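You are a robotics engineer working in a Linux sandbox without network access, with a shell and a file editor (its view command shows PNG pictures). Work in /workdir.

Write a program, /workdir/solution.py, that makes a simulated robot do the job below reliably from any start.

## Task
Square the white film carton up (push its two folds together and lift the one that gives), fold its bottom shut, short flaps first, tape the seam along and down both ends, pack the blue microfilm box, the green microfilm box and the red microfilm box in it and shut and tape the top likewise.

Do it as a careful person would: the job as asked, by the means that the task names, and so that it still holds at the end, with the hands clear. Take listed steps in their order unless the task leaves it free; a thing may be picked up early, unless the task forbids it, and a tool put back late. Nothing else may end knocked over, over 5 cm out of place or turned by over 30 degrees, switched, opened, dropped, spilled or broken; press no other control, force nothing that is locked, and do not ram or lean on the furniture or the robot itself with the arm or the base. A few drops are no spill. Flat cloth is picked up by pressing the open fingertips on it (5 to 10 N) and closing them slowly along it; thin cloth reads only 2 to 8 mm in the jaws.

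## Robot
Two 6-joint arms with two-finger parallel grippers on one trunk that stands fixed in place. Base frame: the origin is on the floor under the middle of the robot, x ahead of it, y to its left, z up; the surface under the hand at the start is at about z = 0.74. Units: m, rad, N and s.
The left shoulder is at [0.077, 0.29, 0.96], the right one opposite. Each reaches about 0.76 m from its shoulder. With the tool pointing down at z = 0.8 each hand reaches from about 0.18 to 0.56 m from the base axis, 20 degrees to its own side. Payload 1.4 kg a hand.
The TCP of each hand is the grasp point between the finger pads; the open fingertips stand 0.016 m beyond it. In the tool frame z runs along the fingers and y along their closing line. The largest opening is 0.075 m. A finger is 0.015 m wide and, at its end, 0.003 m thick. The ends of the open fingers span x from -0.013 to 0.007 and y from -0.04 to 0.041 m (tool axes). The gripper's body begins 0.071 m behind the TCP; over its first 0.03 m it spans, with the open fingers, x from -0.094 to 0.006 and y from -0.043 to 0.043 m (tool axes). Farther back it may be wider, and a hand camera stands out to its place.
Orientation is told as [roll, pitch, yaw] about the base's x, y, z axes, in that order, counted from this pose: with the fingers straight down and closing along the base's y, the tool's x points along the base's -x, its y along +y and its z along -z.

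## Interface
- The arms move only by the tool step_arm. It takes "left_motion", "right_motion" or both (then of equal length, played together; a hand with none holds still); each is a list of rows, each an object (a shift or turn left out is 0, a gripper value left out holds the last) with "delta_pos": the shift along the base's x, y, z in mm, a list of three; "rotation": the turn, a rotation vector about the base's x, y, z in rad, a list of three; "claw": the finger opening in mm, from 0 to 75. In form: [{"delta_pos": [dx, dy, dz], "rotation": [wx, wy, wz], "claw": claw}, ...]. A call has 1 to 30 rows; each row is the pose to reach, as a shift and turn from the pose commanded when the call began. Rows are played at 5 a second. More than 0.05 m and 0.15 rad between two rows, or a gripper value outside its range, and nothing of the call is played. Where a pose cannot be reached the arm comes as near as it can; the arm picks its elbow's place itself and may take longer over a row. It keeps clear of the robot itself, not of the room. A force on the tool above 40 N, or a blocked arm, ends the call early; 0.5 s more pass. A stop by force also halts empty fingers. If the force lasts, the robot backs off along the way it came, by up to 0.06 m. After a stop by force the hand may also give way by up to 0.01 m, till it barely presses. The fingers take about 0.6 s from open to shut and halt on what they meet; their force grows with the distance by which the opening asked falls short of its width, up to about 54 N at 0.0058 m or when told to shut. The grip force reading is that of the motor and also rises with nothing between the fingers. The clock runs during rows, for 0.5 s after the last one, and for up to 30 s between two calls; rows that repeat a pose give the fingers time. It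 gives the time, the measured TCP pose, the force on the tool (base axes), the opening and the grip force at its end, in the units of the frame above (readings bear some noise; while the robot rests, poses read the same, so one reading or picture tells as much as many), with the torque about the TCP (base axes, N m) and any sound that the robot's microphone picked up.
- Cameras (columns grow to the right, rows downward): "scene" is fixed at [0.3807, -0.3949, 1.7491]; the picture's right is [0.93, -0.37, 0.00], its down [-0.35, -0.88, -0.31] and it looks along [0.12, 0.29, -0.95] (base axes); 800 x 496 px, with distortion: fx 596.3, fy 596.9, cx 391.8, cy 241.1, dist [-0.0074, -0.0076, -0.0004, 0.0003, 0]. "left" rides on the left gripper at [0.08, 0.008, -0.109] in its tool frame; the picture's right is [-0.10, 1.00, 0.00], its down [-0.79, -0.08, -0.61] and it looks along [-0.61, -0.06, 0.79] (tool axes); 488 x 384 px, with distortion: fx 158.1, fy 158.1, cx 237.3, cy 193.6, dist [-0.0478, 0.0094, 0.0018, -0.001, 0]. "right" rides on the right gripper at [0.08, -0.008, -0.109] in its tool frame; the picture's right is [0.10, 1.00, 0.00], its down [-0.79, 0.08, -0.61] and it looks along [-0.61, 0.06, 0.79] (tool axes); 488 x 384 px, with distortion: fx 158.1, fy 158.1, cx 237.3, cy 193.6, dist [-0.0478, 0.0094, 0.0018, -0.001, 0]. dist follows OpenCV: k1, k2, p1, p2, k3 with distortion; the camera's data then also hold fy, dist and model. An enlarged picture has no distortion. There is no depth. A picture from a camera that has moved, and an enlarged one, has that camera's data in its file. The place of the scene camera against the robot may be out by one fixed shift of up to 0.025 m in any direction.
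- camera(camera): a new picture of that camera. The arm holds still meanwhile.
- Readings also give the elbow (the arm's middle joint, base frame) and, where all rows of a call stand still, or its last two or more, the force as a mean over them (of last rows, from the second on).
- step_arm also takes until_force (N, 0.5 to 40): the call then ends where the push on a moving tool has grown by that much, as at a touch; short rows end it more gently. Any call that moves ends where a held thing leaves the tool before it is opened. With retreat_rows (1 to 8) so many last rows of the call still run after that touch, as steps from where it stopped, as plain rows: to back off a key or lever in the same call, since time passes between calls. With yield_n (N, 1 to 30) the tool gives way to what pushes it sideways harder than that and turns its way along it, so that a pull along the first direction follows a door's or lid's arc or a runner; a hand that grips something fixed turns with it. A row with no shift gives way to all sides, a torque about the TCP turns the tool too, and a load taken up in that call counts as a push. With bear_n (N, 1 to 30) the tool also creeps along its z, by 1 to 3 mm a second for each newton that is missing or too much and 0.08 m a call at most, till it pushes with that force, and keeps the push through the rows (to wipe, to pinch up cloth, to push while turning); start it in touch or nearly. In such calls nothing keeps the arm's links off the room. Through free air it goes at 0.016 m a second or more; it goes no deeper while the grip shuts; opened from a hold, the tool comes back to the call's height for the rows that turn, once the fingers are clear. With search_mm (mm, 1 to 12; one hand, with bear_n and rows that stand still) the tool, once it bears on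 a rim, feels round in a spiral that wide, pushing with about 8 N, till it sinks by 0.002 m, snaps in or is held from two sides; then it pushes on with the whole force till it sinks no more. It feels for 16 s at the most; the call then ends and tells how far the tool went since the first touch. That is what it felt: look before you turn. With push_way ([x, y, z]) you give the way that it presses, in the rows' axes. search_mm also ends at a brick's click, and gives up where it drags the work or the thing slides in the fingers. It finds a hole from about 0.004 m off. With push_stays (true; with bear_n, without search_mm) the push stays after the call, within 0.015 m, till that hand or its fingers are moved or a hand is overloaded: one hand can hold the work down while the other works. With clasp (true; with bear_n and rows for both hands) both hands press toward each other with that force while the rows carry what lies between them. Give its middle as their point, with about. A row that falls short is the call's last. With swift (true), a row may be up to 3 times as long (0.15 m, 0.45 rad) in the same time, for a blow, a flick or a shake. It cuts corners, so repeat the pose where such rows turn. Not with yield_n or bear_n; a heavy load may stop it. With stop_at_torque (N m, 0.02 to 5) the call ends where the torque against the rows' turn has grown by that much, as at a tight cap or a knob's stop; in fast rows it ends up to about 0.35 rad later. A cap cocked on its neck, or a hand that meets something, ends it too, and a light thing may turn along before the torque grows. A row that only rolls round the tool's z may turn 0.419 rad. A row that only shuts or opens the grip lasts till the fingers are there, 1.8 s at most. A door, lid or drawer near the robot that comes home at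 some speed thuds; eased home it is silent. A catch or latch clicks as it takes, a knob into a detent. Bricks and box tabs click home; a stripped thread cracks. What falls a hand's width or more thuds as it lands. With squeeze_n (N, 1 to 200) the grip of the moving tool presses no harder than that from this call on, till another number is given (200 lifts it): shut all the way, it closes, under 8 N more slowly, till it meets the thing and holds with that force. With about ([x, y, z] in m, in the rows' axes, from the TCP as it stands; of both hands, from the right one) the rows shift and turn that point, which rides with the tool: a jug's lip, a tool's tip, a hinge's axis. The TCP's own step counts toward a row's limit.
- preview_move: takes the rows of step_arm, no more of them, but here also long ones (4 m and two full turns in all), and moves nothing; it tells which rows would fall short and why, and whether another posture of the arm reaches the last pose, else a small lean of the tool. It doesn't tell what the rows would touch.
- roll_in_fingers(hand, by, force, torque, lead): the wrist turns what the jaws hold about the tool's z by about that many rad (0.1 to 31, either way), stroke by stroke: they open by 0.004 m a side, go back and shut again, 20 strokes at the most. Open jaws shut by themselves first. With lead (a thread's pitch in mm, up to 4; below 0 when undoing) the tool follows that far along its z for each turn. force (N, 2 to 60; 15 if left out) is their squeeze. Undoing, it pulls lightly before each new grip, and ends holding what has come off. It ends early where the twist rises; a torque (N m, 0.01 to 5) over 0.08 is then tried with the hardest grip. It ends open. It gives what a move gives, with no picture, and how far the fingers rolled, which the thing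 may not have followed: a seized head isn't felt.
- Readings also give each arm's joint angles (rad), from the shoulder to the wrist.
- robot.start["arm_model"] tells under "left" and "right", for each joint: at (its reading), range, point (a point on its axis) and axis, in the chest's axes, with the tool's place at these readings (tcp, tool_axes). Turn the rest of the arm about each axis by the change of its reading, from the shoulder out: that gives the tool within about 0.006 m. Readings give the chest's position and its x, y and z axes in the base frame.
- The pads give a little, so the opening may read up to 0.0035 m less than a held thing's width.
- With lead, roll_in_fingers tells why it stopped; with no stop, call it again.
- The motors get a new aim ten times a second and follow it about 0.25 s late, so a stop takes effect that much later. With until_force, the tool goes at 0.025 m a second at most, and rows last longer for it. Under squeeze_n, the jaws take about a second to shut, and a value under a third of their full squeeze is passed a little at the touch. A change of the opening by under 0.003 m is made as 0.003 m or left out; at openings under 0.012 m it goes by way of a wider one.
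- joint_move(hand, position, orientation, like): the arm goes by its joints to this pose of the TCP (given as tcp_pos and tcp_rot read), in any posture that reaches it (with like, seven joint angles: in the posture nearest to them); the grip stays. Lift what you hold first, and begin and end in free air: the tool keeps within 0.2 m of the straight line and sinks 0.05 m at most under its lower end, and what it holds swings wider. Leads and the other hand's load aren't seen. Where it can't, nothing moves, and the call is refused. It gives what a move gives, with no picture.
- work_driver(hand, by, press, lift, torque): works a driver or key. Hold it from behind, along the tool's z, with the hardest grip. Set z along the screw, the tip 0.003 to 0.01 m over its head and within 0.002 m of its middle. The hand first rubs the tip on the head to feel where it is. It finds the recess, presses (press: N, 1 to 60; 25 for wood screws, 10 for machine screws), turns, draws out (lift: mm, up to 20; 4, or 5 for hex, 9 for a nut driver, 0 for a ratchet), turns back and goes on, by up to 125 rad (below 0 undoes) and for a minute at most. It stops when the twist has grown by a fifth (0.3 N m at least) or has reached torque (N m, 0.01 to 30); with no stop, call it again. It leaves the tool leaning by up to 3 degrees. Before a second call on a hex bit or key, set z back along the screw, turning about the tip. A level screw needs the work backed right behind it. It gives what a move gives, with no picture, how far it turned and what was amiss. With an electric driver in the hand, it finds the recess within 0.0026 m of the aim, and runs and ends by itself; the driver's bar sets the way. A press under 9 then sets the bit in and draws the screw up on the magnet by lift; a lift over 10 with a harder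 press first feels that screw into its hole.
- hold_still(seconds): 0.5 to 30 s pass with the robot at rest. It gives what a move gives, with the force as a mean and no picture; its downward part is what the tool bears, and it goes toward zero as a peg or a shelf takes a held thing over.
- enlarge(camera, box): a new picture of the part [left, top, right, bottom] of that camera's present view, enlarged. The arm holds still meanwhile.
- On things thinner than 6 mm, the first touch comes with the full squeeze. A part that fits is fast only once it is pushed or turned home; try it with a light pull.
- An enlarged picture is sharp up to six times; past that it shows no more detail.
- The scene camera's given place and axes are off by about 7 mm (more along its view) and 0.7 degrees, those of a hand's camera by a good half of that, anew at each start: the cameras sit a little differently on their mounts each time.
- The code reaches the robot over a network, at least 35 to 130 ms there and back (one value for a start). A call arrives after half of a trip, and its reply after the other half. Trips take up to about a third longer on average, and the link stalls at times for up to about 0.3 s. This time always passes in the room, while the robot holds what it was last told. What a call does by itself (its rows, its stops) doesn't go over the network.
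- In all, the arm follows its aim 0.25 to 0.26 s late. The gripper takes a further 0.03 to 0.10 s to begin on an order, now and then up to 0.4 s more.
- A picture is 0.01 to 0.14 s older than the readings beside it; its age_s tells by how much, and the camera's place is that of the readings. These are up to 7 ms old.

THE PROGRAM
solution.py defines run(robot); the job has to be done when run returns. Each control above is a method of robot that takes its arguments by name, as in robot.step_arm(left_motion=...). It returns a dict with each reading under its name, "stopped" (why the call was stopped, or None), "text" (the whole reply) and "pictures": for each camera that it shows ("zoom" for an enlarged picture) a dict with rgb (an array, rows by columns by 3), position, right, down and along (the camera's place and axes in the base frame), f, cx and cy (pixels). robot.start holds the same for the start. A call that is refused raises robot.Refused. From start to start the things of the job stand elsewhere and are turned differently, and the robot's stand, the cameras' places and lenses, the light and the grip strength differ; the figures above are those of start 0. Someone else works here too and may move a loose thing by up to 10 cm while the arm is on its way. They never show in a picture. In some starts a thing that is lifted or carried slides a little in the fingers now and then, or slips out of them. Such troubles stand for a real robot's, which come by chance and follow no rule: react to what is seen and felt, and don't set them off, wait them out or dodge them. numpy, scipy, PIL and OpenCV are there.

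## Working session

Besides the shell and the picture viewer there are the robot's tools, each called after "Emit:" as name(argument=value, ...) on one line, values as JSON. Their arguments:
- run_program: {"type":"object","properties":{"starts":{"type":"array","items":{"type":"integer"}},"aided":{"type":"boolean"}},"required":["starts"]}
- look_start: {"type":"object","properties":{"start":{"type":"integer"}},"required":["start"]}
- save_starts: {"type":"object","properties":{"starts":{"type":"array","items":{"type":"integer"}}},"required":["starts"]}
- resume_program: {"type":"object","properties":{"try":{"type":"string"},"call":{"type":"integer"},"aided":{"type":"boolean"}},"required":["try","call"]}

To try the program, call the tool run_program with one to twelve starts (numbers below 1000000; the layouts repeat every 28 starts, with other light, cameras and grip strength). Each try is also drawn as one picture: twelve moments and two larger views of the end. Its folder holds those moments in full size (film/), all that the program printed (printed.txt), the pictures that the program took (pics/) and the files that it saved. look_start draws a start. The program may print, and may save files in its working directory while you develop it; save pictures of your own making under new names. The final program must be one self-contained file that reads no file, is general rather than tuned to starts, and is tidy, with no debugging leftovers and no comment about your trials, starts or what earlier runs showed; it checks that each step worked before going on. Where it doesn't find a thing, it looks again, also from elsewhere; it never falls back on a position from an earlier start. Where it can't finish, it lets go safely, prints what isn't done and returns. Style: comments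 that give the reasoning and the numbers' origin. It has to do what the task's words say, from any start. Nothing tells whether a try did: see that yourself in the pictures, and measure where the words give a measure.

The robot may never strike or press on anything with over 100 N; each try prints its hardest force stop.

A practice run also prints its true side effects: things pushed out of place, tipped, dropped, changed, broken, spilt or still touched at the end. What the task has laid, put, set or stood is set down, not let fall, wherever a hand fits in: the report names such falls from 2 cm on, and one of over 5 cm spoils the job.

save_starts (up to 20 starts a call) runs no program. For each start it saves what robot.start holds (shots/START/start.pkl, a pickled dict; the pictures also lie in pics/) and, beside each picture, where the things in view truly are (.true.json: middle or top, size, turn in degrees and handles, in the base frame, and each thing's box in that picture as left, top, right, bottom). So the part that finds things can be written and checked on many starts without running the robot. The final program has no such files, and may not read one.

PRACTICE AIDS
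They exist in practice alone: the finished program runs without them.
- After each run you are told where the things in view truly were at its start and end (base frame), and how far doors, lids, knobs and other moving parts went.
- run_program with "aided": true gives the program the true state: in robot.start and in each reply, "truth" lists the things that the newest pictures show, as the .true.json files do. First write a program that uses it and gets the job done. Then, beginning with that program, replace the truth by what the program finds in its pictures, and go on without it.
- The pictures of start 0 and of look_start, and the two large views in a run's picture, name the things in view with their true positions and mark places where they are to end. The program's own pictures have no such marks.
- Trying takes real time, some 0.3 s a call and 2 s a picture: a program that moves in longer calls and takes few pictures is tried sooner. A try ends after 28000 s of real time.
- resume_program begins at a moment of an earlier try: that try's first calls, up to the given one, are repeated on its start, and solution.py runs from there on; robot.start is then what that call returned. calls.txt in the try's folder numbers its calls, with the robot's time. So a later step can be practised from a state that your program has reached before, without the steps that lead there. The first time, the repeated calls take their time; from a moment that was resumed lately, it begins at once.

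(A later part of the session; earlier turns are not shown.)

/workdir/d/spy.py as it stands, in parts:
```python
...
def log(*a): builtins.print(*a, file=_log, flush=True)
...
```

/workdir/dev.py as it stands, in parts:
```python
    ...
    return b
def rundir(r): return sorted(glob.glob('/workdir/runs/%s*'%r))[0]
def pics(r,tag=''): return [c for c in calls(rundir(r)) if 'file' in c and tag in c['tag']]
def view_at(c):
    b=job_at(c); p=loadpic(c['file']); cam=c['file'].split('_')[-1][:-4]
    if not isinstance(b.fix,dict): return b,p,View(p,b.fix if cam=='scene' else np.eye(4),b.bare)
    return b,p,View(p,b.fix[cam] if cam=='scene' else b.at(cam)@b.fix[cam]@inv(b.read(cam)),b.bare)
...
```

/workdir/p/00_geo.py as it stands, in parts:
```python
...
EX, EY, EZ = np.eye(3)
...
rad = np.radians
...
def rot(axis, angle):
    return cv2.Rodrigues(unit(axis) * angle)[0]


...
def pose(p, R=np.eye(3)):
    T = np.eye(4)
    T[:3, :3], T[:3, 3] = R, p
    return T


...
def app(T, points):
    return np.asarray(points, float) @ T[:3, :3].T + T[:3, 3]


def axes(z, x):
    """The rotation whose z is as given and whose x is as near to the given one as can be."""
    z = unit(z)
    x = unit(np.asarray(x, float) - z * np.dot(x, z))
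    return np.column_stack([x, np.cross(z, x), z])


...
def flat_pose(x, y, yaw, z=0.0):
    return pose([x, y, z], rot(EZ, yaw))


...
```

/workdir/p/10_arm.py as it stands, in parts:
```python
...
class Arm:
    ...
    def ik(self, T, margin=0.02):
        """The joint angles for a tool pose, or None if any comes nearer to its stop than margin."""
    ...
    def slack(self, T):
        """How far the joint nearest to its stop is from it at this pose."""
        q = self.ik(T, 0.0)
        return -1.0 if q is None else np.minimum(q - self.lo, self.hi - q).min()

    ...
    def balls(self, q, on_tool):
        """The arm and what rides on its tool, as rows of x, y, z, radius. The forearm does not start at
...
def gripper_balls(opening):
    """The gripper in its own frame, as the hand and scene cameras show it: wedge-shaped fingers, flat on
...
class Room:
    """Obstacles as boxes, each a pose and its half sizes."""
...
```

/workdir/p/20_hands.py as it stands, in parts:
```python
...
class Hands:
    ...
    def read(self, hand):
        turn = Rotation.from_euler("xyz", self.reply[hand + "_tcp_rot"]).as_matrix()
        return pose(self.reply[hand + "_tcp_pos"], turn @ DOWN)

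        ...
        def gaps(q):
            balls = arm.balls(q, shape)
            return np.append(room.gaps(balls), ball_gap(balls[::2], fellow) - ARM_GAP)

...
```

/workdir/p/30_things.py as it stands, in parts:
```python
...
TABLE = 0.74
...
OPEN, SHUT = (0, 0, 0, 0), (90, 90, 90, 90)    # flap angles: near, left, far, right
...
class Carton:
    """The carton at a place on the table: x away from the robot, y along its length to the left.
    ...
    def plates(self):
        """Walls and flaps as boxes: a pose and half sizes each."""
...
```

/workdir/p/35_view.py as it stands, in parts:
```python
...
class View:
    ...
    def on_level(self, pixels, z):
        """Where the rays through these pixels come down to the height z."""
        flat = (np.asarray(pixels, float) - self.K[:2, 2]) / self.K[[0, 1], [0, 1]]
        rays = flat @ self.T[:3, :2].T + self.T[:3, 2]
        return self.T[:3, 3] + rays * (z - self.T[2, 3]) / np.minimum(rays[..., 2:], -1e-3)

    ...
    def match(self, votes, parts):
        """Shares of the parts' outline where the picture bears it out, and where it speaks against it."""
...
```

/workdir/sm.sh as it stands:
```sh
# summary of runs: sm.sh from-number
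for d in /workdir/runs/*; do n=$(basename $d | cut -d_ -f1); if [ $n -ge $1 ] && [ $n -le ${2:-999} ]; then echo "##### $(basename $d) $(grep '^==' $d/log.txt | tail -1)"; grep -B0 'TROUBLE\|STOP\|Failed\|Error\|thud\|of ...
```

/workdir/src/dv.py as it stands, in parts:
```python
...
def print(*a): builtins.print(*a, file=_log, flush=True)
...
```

View /workdir/v/a.jpg

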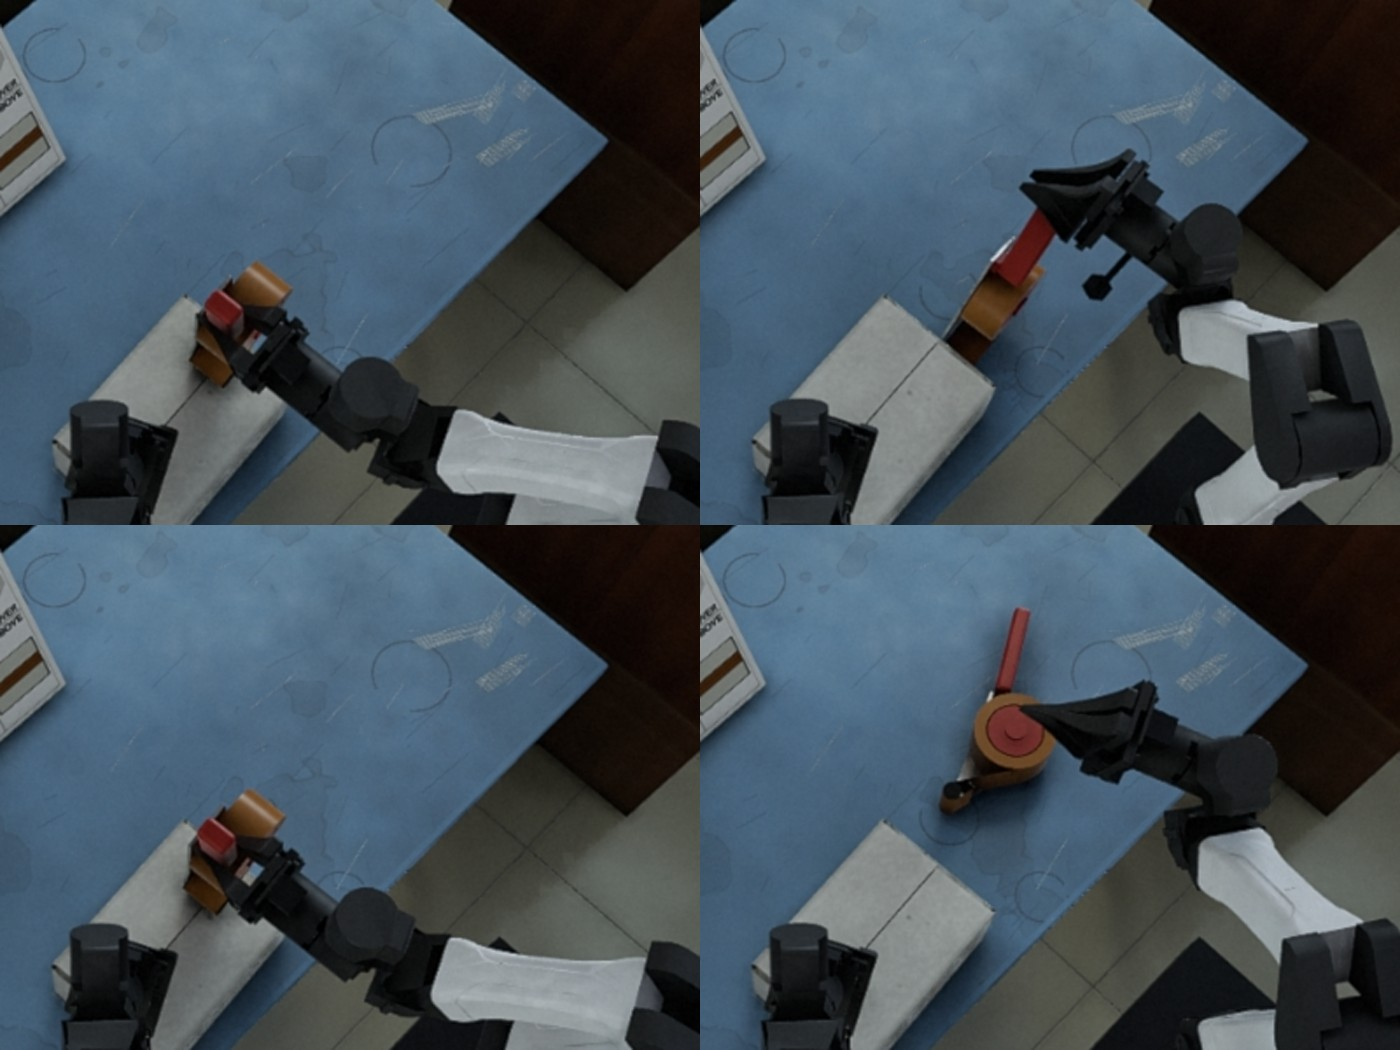

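```bash
cd /workdir && cat > tl.py <<'E'
# compact tape log: tl.py run
import sys,re,glob
for d in sorted(glob.glob('/workdir/runs/%s*'%sys.argv[1])):
    print('####',d[-12:]); line=''
    for l in open(d+'/log.txt'):
        m=re.match(r'\s+roller \[(.*?)\] \[(.*?)\] ?(.*)',l)
        if m:
            p=[int(float(x)) for x in m[1].split()]; o=[int(float(x)) for x in m[2].split()]; h=m[3].split('TRUE')[0].strip(); t=re.search(r'TRUE \[(.*?)\]',m[3])
            if h: line+=' %s(%d,%d,%d)'%(''.join(w[0] for w in h.split(', ')),*p)+('T'+str([int(float(x)) for x in t[1].split()]).replace(' ','')+'o'+str(o).replace(' ','') if t else '')
            last=p,o
        elif 'felt' in l: line+=' F'+str(last[0]).replace(' ','')+'T'+str([int(float(x)) for x in re.search(r'\[(.*?)\]',l)[1].split()]).replace(' ','') if '[' in l else ' F'
        elif 'TROUBLE' in l or 'covered' in l:
            print(line,'last',last if line else '','|',l.strip()[:70]); line=''
E
python3 tl.py 088_start105; python3 tl.py 088_start113; python3 tl.py 088_start103;  python3 tl.py 088_start101; python3 tl.py 088_start106
```

```text
#### 088_start105
 last  | TROUBLE taping the bottom a move was cut short: stopped in row 4 (righ
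 F[4,-66,15]T[2,-65,15] F[1,-134,-52]T[0,-134,-52] r(-3,-132,-50) r(-2,-136,-29) r(-2,-136,-11)T[-4,-133,-13]o[0,6,-1] r(-4,-105,15) r(-1,-80,16) r(-2,-60,16)T[-2,-55,16]o[0,7,-3] r(-2,-41,16) r(-2,-21,16) r(-3,-1,16)T[-2,5,16]o[0,7,-3] r(-2,20,16) r(-2,41,16) r(-1,62,16)T[-1,70,15]o[0,7,-3] r(-1,74,16) r(0,93,16) last ([1, 123, -3], [0, 7, -1]) | TROUBLE taping the bottom the tape has not taken all along
 F[7,-66,17]T[6,-64,16] F[2,-135,-52]T[1,-135,-53] r(-2,-132,-50) r(-2,-136,-34) r(-2,-136,-10)T[-3,-135,-13]o[0,5,1] r(-1,-106,16) r(-1,-80,16) r(-2,-60,16)T[1,-55,16]o[0,5,0] r(-1,-41,16) r(-2,-21,15) r(-2,-1,16)T[-1,3,14]o[0,5,-1] r(-2,21,16) r(-1,43,16) r(0,62,16)T[0,67,14]o[0,5,-2] r(0,79,16) r(0,99,16) last ([2, 130, -7], [0, 5, -1]) | TROUBLE taping the bottom the tape has not taken all along
 F[7,-67,16]T[5,-64,16] F[2,-134,-51]T[1,-133,-52] r(-2,-133,-51) r(-2,-136,-29) r(-1,-136,-11)T[-3,-135,-13]o[0,7,0] r(-1,-104,14) r(-1,-79,16) r(-1,-58,16)T[-2,-53,16]o[0,7,-1] r(-1,-39,16) r(-1,-22,16) r(-2,-2,16)T[-1,4,15]o[0,7,-2] r(-2,21,16) r(-1,42,16) r(-1,62,16)T[0,69,15]o[0,7,-2] r(0,73,16) r(1,95,16) last ([2, 131, -10], [0, 7, -1]) | TROUBLE taping the bottom the tape has not taken all along
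#### 088_start113
 F[6,-68,14]T[-2,-71,16] F[0,-130,-52]T[-6,-137,-54] r(-4,-133,-51) r(-3,-136,-30) r(-3,-136,-10)T[-10,-137,-13]o[0,10,-2] r(0,-104,16) r(-3,-106,15) r(-3,-98,16)T[-11,-95,16]o[0,10,-3] r(-1,-81,16) r(0,-61,16) r(0,-39,16)T[-7,-36,16]o[0,10,-3] r(0,-22,16) r(-2,0,16) r(-3,20,16)T[-10,25,15]o[0,10,-3] r(-3,42,16) r(0,62,16) r(-2,77,16)T[-8,82,16]o[0,10,-3] sr(8,151,-6) F[8,151,-6]T[4,136,-12] r(0,136,-20) r(-1,135,-36)T[-5,133,-41]o[0,-7,-3] last ([-1, 170, -33], [0, -9, -3]) | covered 0.9565217391304348
 F[8,-67,13]T[3,-328,14] r(-3,-71,39) F[0,-132,-53]T[-1,-393,-56] r(-4,-133,-51) r(-4,-136,-30)T[-5,-394,-35]o[0,10,-3] sr(-1,-105,15) r(0,-82,16) r(-1,-60,16)T[-4,-314,13]o[0,10,-4] r(-1,-42,16) r(-1,-21,16) r(-1,1,15)T[-7,-253,13]o[0,10,-4] r(-1,23,16) r(-3,43,16) r(-1,62,16)T[-9,-191,13]o[0,10,-5] r(0,78,16) r(0,98,16) last ([2, 131, -10], [0, 10, -5]) | TROUBLE taping the top the tape has not taken all along
 F[7,-68,15]T[2,-328,14] F[1,-132,-53]T[-2,-394,-56] r(-3,-133,-51) r(-3,-136,-30) r(-3,-136,-12)T[-5,-393,-16]o[0,10,-1] r(0,-104,16) r(0,-81,16) r(0,-60,16)T[-5,-314,13]o[0,9,-3] r(2,-40,16) r(1,-20,15) r(-1,-2,16)T[-8,-257,13]o[0,9,-3] r(-1,22,16) r(-3,41,16) r(-2,62,16)T[-12,-192,12]o[0,9,-5] r(-2,79,16) r(0,97,16) last ([2, 125, 8], [0, 9, -5]) | TROUBLE taping the top the tape has not taken all along
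 F[9,-67,13]T[2,-326,14] F[1,-131,-54]T[-1,-393,-58] r(-3,-133,-51) r(-2,-136,-30) r(-3,-136,-12)T[-7,-393,-18]o[0,10,-3] r(1,-105,16) r(-1,-82,16) r(-2,-60,16)T[-9,-314,13]o[0,10,-5] r(-1,-42,16) r(-2,-21,16) r(-2,-1,16)T[-11,-253,13]o[0,10,-5] r(-2,20,16) r(-1,42,16) r(-1,62,16)T[-12,-189,12]o[0,10,-5] r(0,74,16) r(0,98,16) last ([2, 130, -9], [0, 10, -5]) | TROUBLE taping the top the tape has not taken all along
 F[9,-67,13]T[2,-327,14] F[1,-131,-53]T[-3,-393,-56] r(-2,-133,-51) r(-2,-136,-29) r(-2,-136,-11)T[-7,-395,-17]o[0,10,-3] r(0,-105,14) r(1,-81,16) r(1,-60,16)T[-8,-312,13]o[0,10,-5] r(2,-41,16) r(1,-22,16) r(-1,-2,16)T[-11,-256,13]o[0,10,-5] r(-1,19,16) r(-1,40,16) r(-1,62,16)T[-13,-190,12]o[0,10,-6] r(0,74,16) r(0,93,16) last ([3, 129, -10], [0, 10, -8]) | TROUBLE taping the top the tape has not taken all along
#### 088_start103
 F[7,-67,12]T[3,-67,16] F[2,-132,-53]T[0,-137,-53] r(-3,-132,-51) r(-2,-136,-30) r(-2,-136,-11)T[-7,-138,-14]o[0,9,-4] r(-1,-106,16) r(-1,-81,16) r(0,-60,16)T[-4,-55,16]o[0,10,-5] r(0,-40,16) r(0,-22,16) r(-1,-3,16)T[-6,3,15]o[0,10,-5] r(-1,20,16) r(-2,41,17) r(0,63,16)T[-4,70,15]o[0,10,-3] r(0,73,16) r(1,99,16) last ([1, 126, -9], [0, 10, -2]) | TROUBLE taping the bottom the tape has not taken all along
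 F[7,-68,15]T[2,-70,16] F[2,-132,-52]T[-3,-138,-54] r(-2,-134,-52) r(-2,-136,-30) r(-2,-135,-12)T[-8,-137,-14]o[0,8,-1] r(0,-105,16) r(-1,-102,16) r(0,-83,16)T[-3,-81,16]o[0,9,-2] r(1,-53,16) r(0,-35,16) r(0,-16,16)T[-4,-13,16]o[0,9,-2] r(-1,4,16) r(-1,26,16) r(0,48,16)T[-7,50,15]o[0,9,-3] r(0,59,16) r(0,79,16) r(1,99,16)T[-4,101,14]o[0,9,-2] r(8,139,-7) F[8,139,-7]T[1,136,-11] r(0,135,-17) r(0,135,-41)T[-8,135,-46]o[0,-5,-2] last ([1, 171, -40], [0, -6, -2]) | covered 1.0
 F[10,-67,14]T[7,-75,14] r(0,-71,39) F[3,-133,-53]T[-1,-140,-55] r(-2,-133,-51) r(-1,-136,-34)T[-3,-139,-37]o[0,7,-2] sr(-2,-105,15) r(-1,-99,16) r(0,-78,16)T[-2,-80,13]o[0,6,-4] r(-1,-58,16) r(0,-39,16) r(-1,-18,16)T[-5,-23,13]o[0,6,-4] r(-1,1,16) r(-2,22,16) r(0,42,16)T[-6,37,12]o[0,6,-5] r(0,64,16) r(0,83,16) r(0,102,17)T[-8,98,11]o[0,6,-5] r(9,140,-6) F[9,140,-6]T[0,133,-12] r(2,136,-17) r(2,136,-41)T[-6,132,-47]o[0,4,-5] last ([1, 171, -40], [0, 4, -5]) | covered 1.0
#### 088_start101
 F[8,-67,13]T[9,-61,16] F[2,-140,-51]T[4,-135,-50] r(-2,-133,-51) r(-1,-136,-34) r(-2,-136,-10)T[-3,-135,-11]o[0,0,-3] r(0,-106,15) r(0,-99,16) r(-1,-78,16)T[1,-75,15]o[0,0,-4] r(0,-59,16) r(1,-40,16) r(-1,-21,16)T[3,-21,16]o[0,0,-4] r(-1,2,16) r(-2,23,16) r(0,43,16)T[5,46,14]o[0,0,-5] r(0,63,16) r(1,84,16) r(1,99,16)T[6,102,13]o[0,0,-4] r(10,141,-7) F[10,141,-7]T[14,139,-14] r(1,135,-19) r(1,135,-35)T[2,138,-40]o[0,-7,-4] last ([1, 171, -33], [0, -8, -4]) | covered 1.0
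 F[7,-68,16]T[17,-78,17] F[3,-141,-52]T[13,-149,-48] r(-1,-133,-51) r(-1,-136,-40) r(0,-136,-16)T[11,-150,-14]o[0,-1,0] r(-3,-104,11) r(0,-101,16) r(1,-73,16)T[11,-88,12]o[0,-2,-5] r(1,-54,16) r(1,-33,16) r(-2,-14,16)T[7,-31,13]o[0,-2,-5] r(-2,6,16) r(-1,27,16) r(-1,49,15)T[6,30,12]o[0,-2,-6] r(0,74,16) r(1,84,16) r(0,104,16)T[6,85,12]o[0,-2,-7] r(2,143,-7) F[11,142,-7]T[15,123,-13] r(2,136,-19) r(3,136,-34)T[8,123,-40]o[0,-2,-7] last ([1, 173, -33], [0, -2, -7]) | covered 1.0
#### 088_start106
 F[6,-68,14]T[0,-65,16] F[3,-138,-51]T[-4,-136,-50] r(-2,-133,-51) r(-1,-136,-35) r(-2,-136,-11)T[-8,-137,-12]o[0,2,-2] r(-1,-104,15) r(0,-98,16) r(-1,-77,16)T[-8,-75,16]o[0,3,-3] r(-1,-59,16) r(-2,-39,16) r(-1,-17,16)T[-8,-15,15]o[0,3,-3] r(-3,1,16) r(-3,22,16) r(-3,43,16)T[-7,45,14]o[0,3,-4] r(-2,63,16) r(-1,84,16) r(-1,103,16)T[-6,107,14]o[0,3,-2] r(0,136,-7) F[8,135,-7]T[0,136,-11] r(-1,135,-19) r(-1,134,-35)T[-6,131,-39]o[0,-7,-3] last ([0, 171, -32], [0, -9, -3]) | covered 1.0
 F[9,-67,13]T[41,-316,13] F[3,-142,-53]T[38,-389,-52] r(-2,-133,-51) r(-1,-136,-34) r(-1,-136,-16)T[34,-390,-18]o[0,-1,-3] r(0,-104,17) r(0,-102,16) r(-1,-73,16)T[30,-326,13]o[0,-1,-4] r(-1,-54,16) r(0,-33,16) r(-1,-14,15)T[30,-268,13]o[0,-1,-4] r(-3,6,16) r(-2,25,16) r(-2,47,16)T[29,-209,12]o[0,-1,-6] r(-1,74,17) r(0,84,16) r(0,104,16)T[30,-151,11]o[0,-1,-6] r(9,141,-8) F[9,141,-8]T[36,-116,-15] r(1,136,-13) r(1,136,-35)T[30,-116,-41]o[0,-2,-6] last ([1, 171, -33], [0, -2, -6]) | covered 1.0
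```

```bash
cd /workdir && cat runs/*/log.txt runs/*/printed.txt | grep -o "heard[:'\" ]*[a-z, ]*" | sed 's/heard[:"'"'"' ]*//' | tr ',' '\n' | sed 's/^ //' | sort | uniq -c | sort -rn | head; grep -l snap runs/*/log.txt runs/*/printed.txt | head -40 | tr '\n' ' '; for r in 088_start101 088_start106 088_start103; do grep -B4 -A1 "heard: snap$" runs/$r/log.txt | cut -c1-110; done
```

```text
    486 rip
     44 snap
      2 thud
runs/042_start27/log.txt runs/045_start27/log.txt runs/067_start0/log.txt runs/068_start0/log.txt runs/069_start0/log.txt runs/079_start3/log.txt runs/080_start3/log.txt runs/081_start3/log.txt runs/083_start3/log.txt runs/084_start3/log.txt runs/087_start6/log.txt runs/088_start101/log.txt runs/088_start102/log.txt runs/088_start103/log.txt runs/088_start104/log.txt runs/088_start105/log.txt runs/088_start106/log.txt runs/088_start113/log.txt       630.1 heard: rip
      roller [  1. 135. -35.] [ 0. -7. -4.] rip TRUE [  2. 138. -40.] carton [-8. -7.] -1
      roller [ -2. 134. -40.] [ 0. -8. -4.]  
      roller [  1. 171. -33.] [ 0. -8. -4.]  
      655.0 heard: snap
    set gun [ 0.358 -0.672  0.523] [ 0.357 -0.673  0.533]
--
      1159.5 heard: rip
      roller [  3. 136. -34.] [ 0. -2. -7.] rip TRUE [  8. 123. -40.] carton [-13.  13.] -2
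      roller [ -2. 136. -40.] [ 0. -2. -7.]  
      roller [  1. 173. -33.] [ 0. -2. -7.]  
      1183.4 heard: snap
    set gun [ 0.358 -0.673  0.532] [ 0.359 -0.674  0.545]
      658.5 heard: rip
      roller [ -1. 134. -35.] [ 0. -7. -3.] rip TRUE [ -6. 131. -39.] carton [-6. -6.] -2
      roller [ -4. 133. -39.] [ 0. -9. -3.]  
      roller [  0. 171. -32.] [ 0. -9. -3.]  
      684.0 heard: snap
    set gun [ 0.357 -0.672  0.552] [ 0.355 -0.673  0.593]
--
      1190.7 heard: rip
      roller [  1. 136. -35.] [ 0. -2. -6.] rip TRUE [  30. -116.  -41.] carton [-28. 247.] -3
      roller [ -2. 136. -41.] [ 0. -2. -6.]  
      roller [  1. 171. -33.] [ 0. -2. -6.]  
      1215.1 heard: snap
    set gun [ 0.355 -0.672  0.591] [ 0.355 -0.672  0.625]
      roller [  3. -68.  13.] [0. 0. 0.]  
      roller [  7. -67.  12.] [0. 0. 0.]  
    felt TRUE [  3. -67.  16.] carton [5. 5.] 1
      roller [ -2. -71.  39.] [ 0.  0. -4.]  
      547.5 heard: snap
      roller [  -1. -151.  -49.] [ 0.  0. -4.]  
--
      roller [  0. 104.  16.] [ 0. 10. -2.]  
      roller [  1. 109.  16.] [ 0. 10. -3.]  
      roller [  1. 126.  -9.] [ 0. 10. -2.]  
    TROUBLE taping the bottom the tape has not taken all along
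      640.3 heard: snap
    set gun [ 0.361 -0.668  0.545] [ 0.356 -0.666  0.603]
--
      807.5 heard: rip
      roller [  0. 135. -41.] [ 0. -5. -2.] rip TRUE [ -8. 135. -46.] carton [ 7. -1.] 1
      roller [ -2. 134. -48.] [ 0. -6. -2.]  
      roller [  1. 171. -40.] [ 0. -6. -2.]  
      832.4 heard: snap
    set gun [ 0.359 -0.666  0.599] [ 0.358 -0.664  0.653]
--
      roller [ 10. -67.  14.] [0. 0. 0.]  
    felt TRUE [  7. -75.  14.] carton [6. 8.] -1
      1242.0 heard: rip
      roller [  0. -71.  39.] [ 0.  0. -2.] rip 
      1247.3 heard: snap
      roller [  -1. -151.  -52.] [ 0.  0. -2.]  
--
      1351.1 heard: rip
      roller [  2. 136. -41.] [ 0.  4. -5.] rip TRUE [ -6. 132. -47.] carton [6. 8.] -1
      roller [ -1. 135. -48.] [ 0.  4. -5.]  
      roller [  1. 171. -40.] [ 0.  4. -5.]  
      1375.3 heard: snap
    set gun [ 0.357 -0.664  0.65 ] [ 0.355 -0.663  0.703]
```

View /workdir/runs/088_start101/film.png

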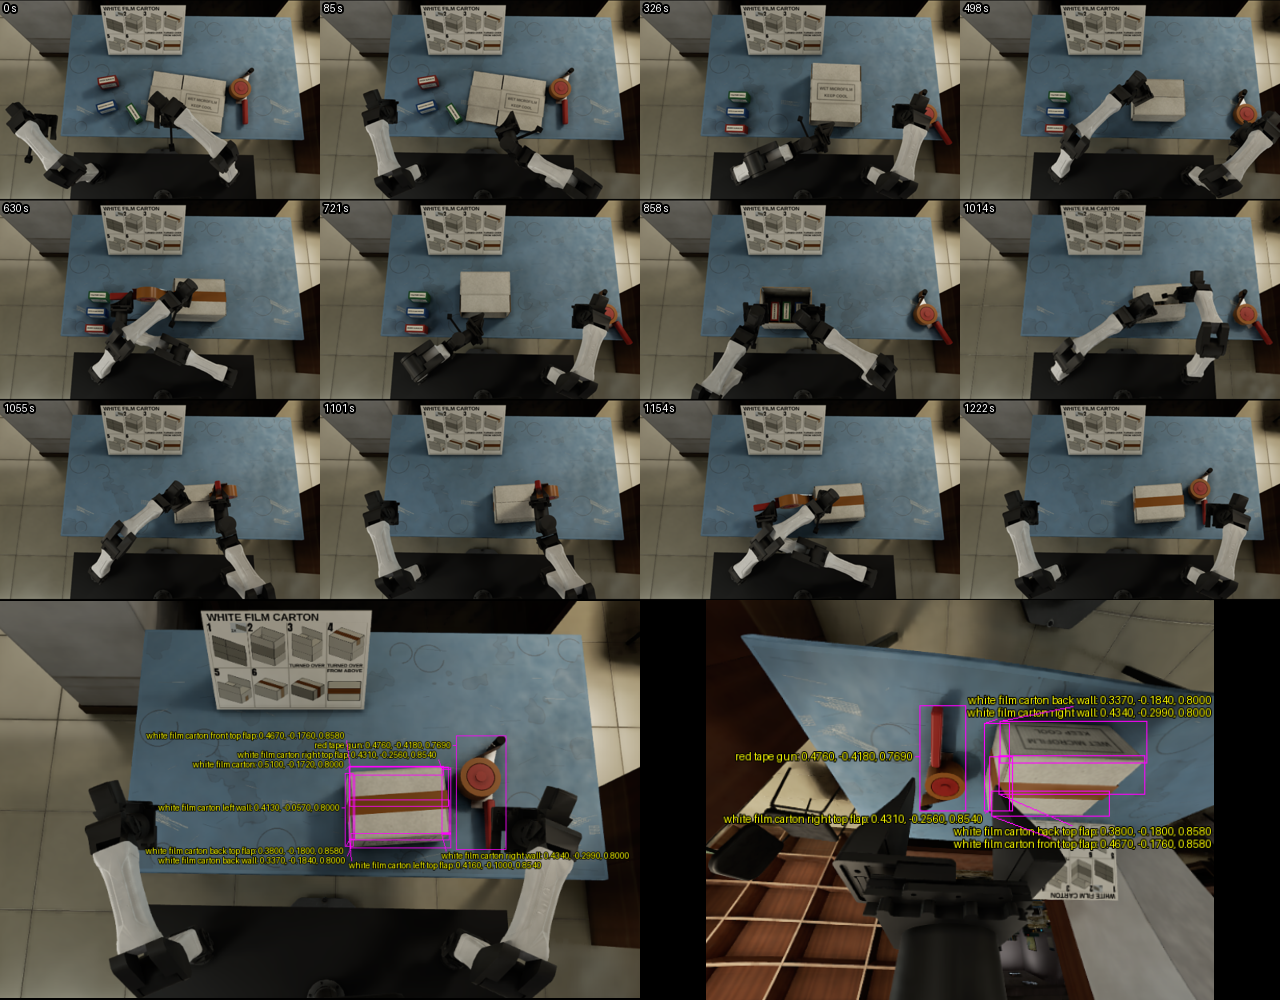

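```bash
cd /workdir && cat > fl.py <<'E'
exec(open('dev.py').read())
arm=A['right']; GBo=gripper_balls(0.022)
PATH=[(0,0),(0,0.1),(0,0.2),(0,0.29),(0.04,0.265),(0.12,0.235),(0.19,0.18),(0.2,0.1),(0.2,0)]
def poses(x,y,yaw,flip,l0,l1,l2):
    F=flat_pose(x,y,rad(yaw),TABLE+0.029)
    return [F@pose([s,0,h],rot(EY,-rad(np.interp(h,[0,0.29],[l0 if s==0 else l2,l1])))@axes(-EZ,flip*EX)) for s,h in PATH]
for front in (0.2,0.38):
  res=[]
  room=Room({**Carton(flat_pose(max(0.43,front+0.1),-0.16,0.05,TABLE),True,upper=SHUT).plates(),"shoulders": (pose([0, 0, 0.8]), (0.145, 0.7, 0.045))})
  for x in np.arange(0.3,0.6,0.04):
    for y in np.arange(-0.7,-0.34,0.04):
      for yaw in range(-180,180,15):
        F=flat_pose(x,y,rad(yaw),TABLE+0.029); e=app(F,[[-0.1,0,0],[0.28,0,0],[0.05,0,0],[0.15,0,0],[-0.02,0,0]])
        if e[2:4,0].min()<front+0.05 or e[[0,4],0].min()<front+0.02 or e[:,1].min()<-0.72 or e[:,0].max()>front+0.45 or e[:,1].max()>-0.37: continue
        for flip in (1,-1):
          for l1 in (-45,-30,30,45):
            for l0 in (0,math.copysign(20,l1)):
              P=poses(x,y,yaw,flip,l0,l1,l0); s=9
              for T in P:
                s=min(s,arm.slack(T))
                if s<0.1: break
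              else: res.append((round(s,2),round(x,2),round(y,2),yaw,flip,l0,l1,round(min(room.gaps(arm.balls(arm.ik(T),GBo)).min() for T in P),3)))
  print(front,len(res)); [print('  ',[float(v) for v in r]) for r in sorted(res)[::-1][:8]]
E
OMP_NUM_THREADS=1 timeout 550 python3 fl.py; python3 - <<'E'
exec(open('/workdir/dev.py').read())
# table right edges as seen, where in view
for d in sorted(glob.glob('/workdir/runs/088*')):
    c=[c for c in pics(d.split('/')[-1],'moving the tape') if 'right' in c['file']][-1]
    c2=[c for c in pics(d.split('/')[-1],'finding') if 'right' in c['file']][-1]
    o=[]
    for cc in pics(d.split('/')[-1],'taping')[:1]:
        b,p,v=view_at(cc); w=v.on_level(v.outline,TABLE); o.append((round(w[:,1].min(),3),round(b.front,3),round(b.left_edge,3)))
    print(d[-8:],o)
E
```

```text
0.2 352
   [0.81, 0.34, -0.5, -30.0, -1.0, 20.0, 45.0, 0.069]
   [0.8, 0.34, -0.5, -45.0, -1.0, 20.0, 45.0, 0.07]
   [0.76, 0.34, -0.46, -15.0, -1.0, 20.0, 45.0, 0.057]
   [0.76, 0.34, -0.46, -30.0, -1.0, 20.0, 45.0, 0.069]
   [0.76, 0.34, -0.46, -45.0, -1.0, 20.0, 45.0, 0.07]
   [0.76, 0.34, -0.5, -15.0, -1.0, 20.0, 45.0, 0.057]
   [0.75, 0.38, -0.46, -45.0, -1.0, 20.0, 45.0, 0.07]
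   [0.73, 0.54, -0.5, 165.0, 1.0, -20.0, -45.0, 0.063]
0.38 5
   [0.67, 0.58, -0.46, 165.0, 1.0, -20.0, -45.0, 0.07]
   [0.6, 0.58, -0.5, 165.0, 1.0, -20.0, -45.0, 0.07]
   [0.56, 0.54, -0.58, 135.0, 1.0, -20.0, -45.0, 0.07]
   [0.53, 0.58, -0.42, -165.0, 1.0, -20.0, -45.0, 0.07]
   [0.4, 0.58, -0.46, -165.0, 1.0, -20.0, -45.0, 0.07]
start101 [(np.float64(-0.752), np.float64(0.26), np.float64(0.548))]
start102 [(np.float64(-0.914), np.float64(0.288), np.float64(0.387))]
start103 [(np.float64(-0.913), np.float64(0.294), np.float64(0.39))]
start104 [(np.float64(-0.791), np.float64(0.241), np.float64(0.525))]
start105 [(np.float64(-0.911), np.float64(0.195), np.float64(0.395))]
start106 [(np.float64(-0.807), np.float64(0.25), np.float64(0.507))]
start113 [(np.float64(-0.847), np.float64(0.341), np.float64(0.447))]
start114 [(np.float64(-0.903), np.float64(0.298), np.float64(0.403))]
```

```bash
cd /workdir && ls && wc -l p/*.py && cat mk.py && cat ed.py
```

```text
__pycache__
cal.pkl
cal.py
cal2.py
cal3.py
cal4.py
cal5.py
d
dev.py
dry.py
dry2.py
e1.py
ed.py
fl.py
lay.py
lay0.py
layouts.pkl
layouts0.pkl
lg.sh
mk.py
old
ov.py
p
p_bak086
p_bak087
pics
rd.py
runs
sh.py
shots
sm.sh
solution.py
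src
st2.py
st3.py
start0
t1.py
t10.py
t11.py
t2.py
t3.py
t4.py
t5.py
t6.py
t7.py
t9.py
tl.py
tp.py
tr.py
v
    98 p/00_geo.py
   170 p/10_arm.py
   197 p/20_hands.py
   191 p/30_things.py
   199 p/35_view.py
    77 p/37_fit.py
   284 p/40_eyes.py
   119 p/50_carry.py
    87 p/55_tape.py
   573 p/60_job.py
  1995 total
# usage: mk.py [final] [files...]   dev build unless 'final'; RES="run step" resumes
import sys,glob,os,pickle,base64,zlib,py_compile
a=sys.argv[1:]; os.chdir('/workdir')
src=''.join(open(f).read() for f in sorted(glob.glob('p/*.py')))
if a[:1]==['final']:
    src=''.join(l for l in src.splitlines(True) if not l.rstrip().endswith('#D'))
else:
    src+=open('d/spy.py').read()
    res={}
    for item in filter(None,os.environ.get('RES','').split(';')):
        r,k=item.split(); d=glob.glob('runs/%s*'%r)[0]
        S=[]
        try:
            f=open(d+'/steps.pkl','rb')
            while 1: S.append(pickle.load(f))
        except (EOFError,OSError): pass
        if k[0]=='t':
            f=open(d+'/calls.pkl','rb'); C=[]
            try:
                while 1: C.append(pickle.load(f))
            except EOFError: pass
            for c in C: tt=c['t']=c['reply'].get('time_s') or tt
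            c=min((c for c in C if c['belief']),key=lambda c:abs(c['t']-float(k[1:])))
            s=dict(step=-1,name=c['tag'],t=c['t'],snapshot=c['belief'],start=pickle.load(open(d+'/start.pk','rb')))
        else: s=[s for s in S if s['step']==int(k)][0]
        calls=[l.split() for l in open(d+'/calls.txt')]
        n,t=max((int(c[0]),float(c[1])) for c in calls if c[0].isdigit() and float(c[1])<=s['t']+0.051 and c[3] in('step_arm','hold_still'))
        print('resume',os.path.basename(d),'call',n,s['name'],s['t'],t); res[t]=base64.b64encode(zlib.compress(pickle.dumps(s)))
    src+='\nRESUME = %r\nOPT = %s\n'%(res,os.environ.get('OPT','{}'))
    src+=''.join(open(f).read() for f in a or ['d/run.py'])
open('solution.py','w').write(src); py_compile.compile('solution.py',doraise=True)
def sub(f,a,b):
    import glob
    f=glob.glob('/workdir/p/%s*'%f)[0] if len(f)==2 else f
    s=open(f).read(); assert a in s,(f,a); open(f,'w').write(s.replace(a,b))
def between(f,a,b,new):
    import glob
    f=glob.glob('/workdir/p/%s*'%f)[0] if len(f)==2 else f
    s=open(f).read(); i=s.index(a); j=s.index(b,i) if b else len(s); open(f,'w').write(s[:i]+new+s[j:])
```

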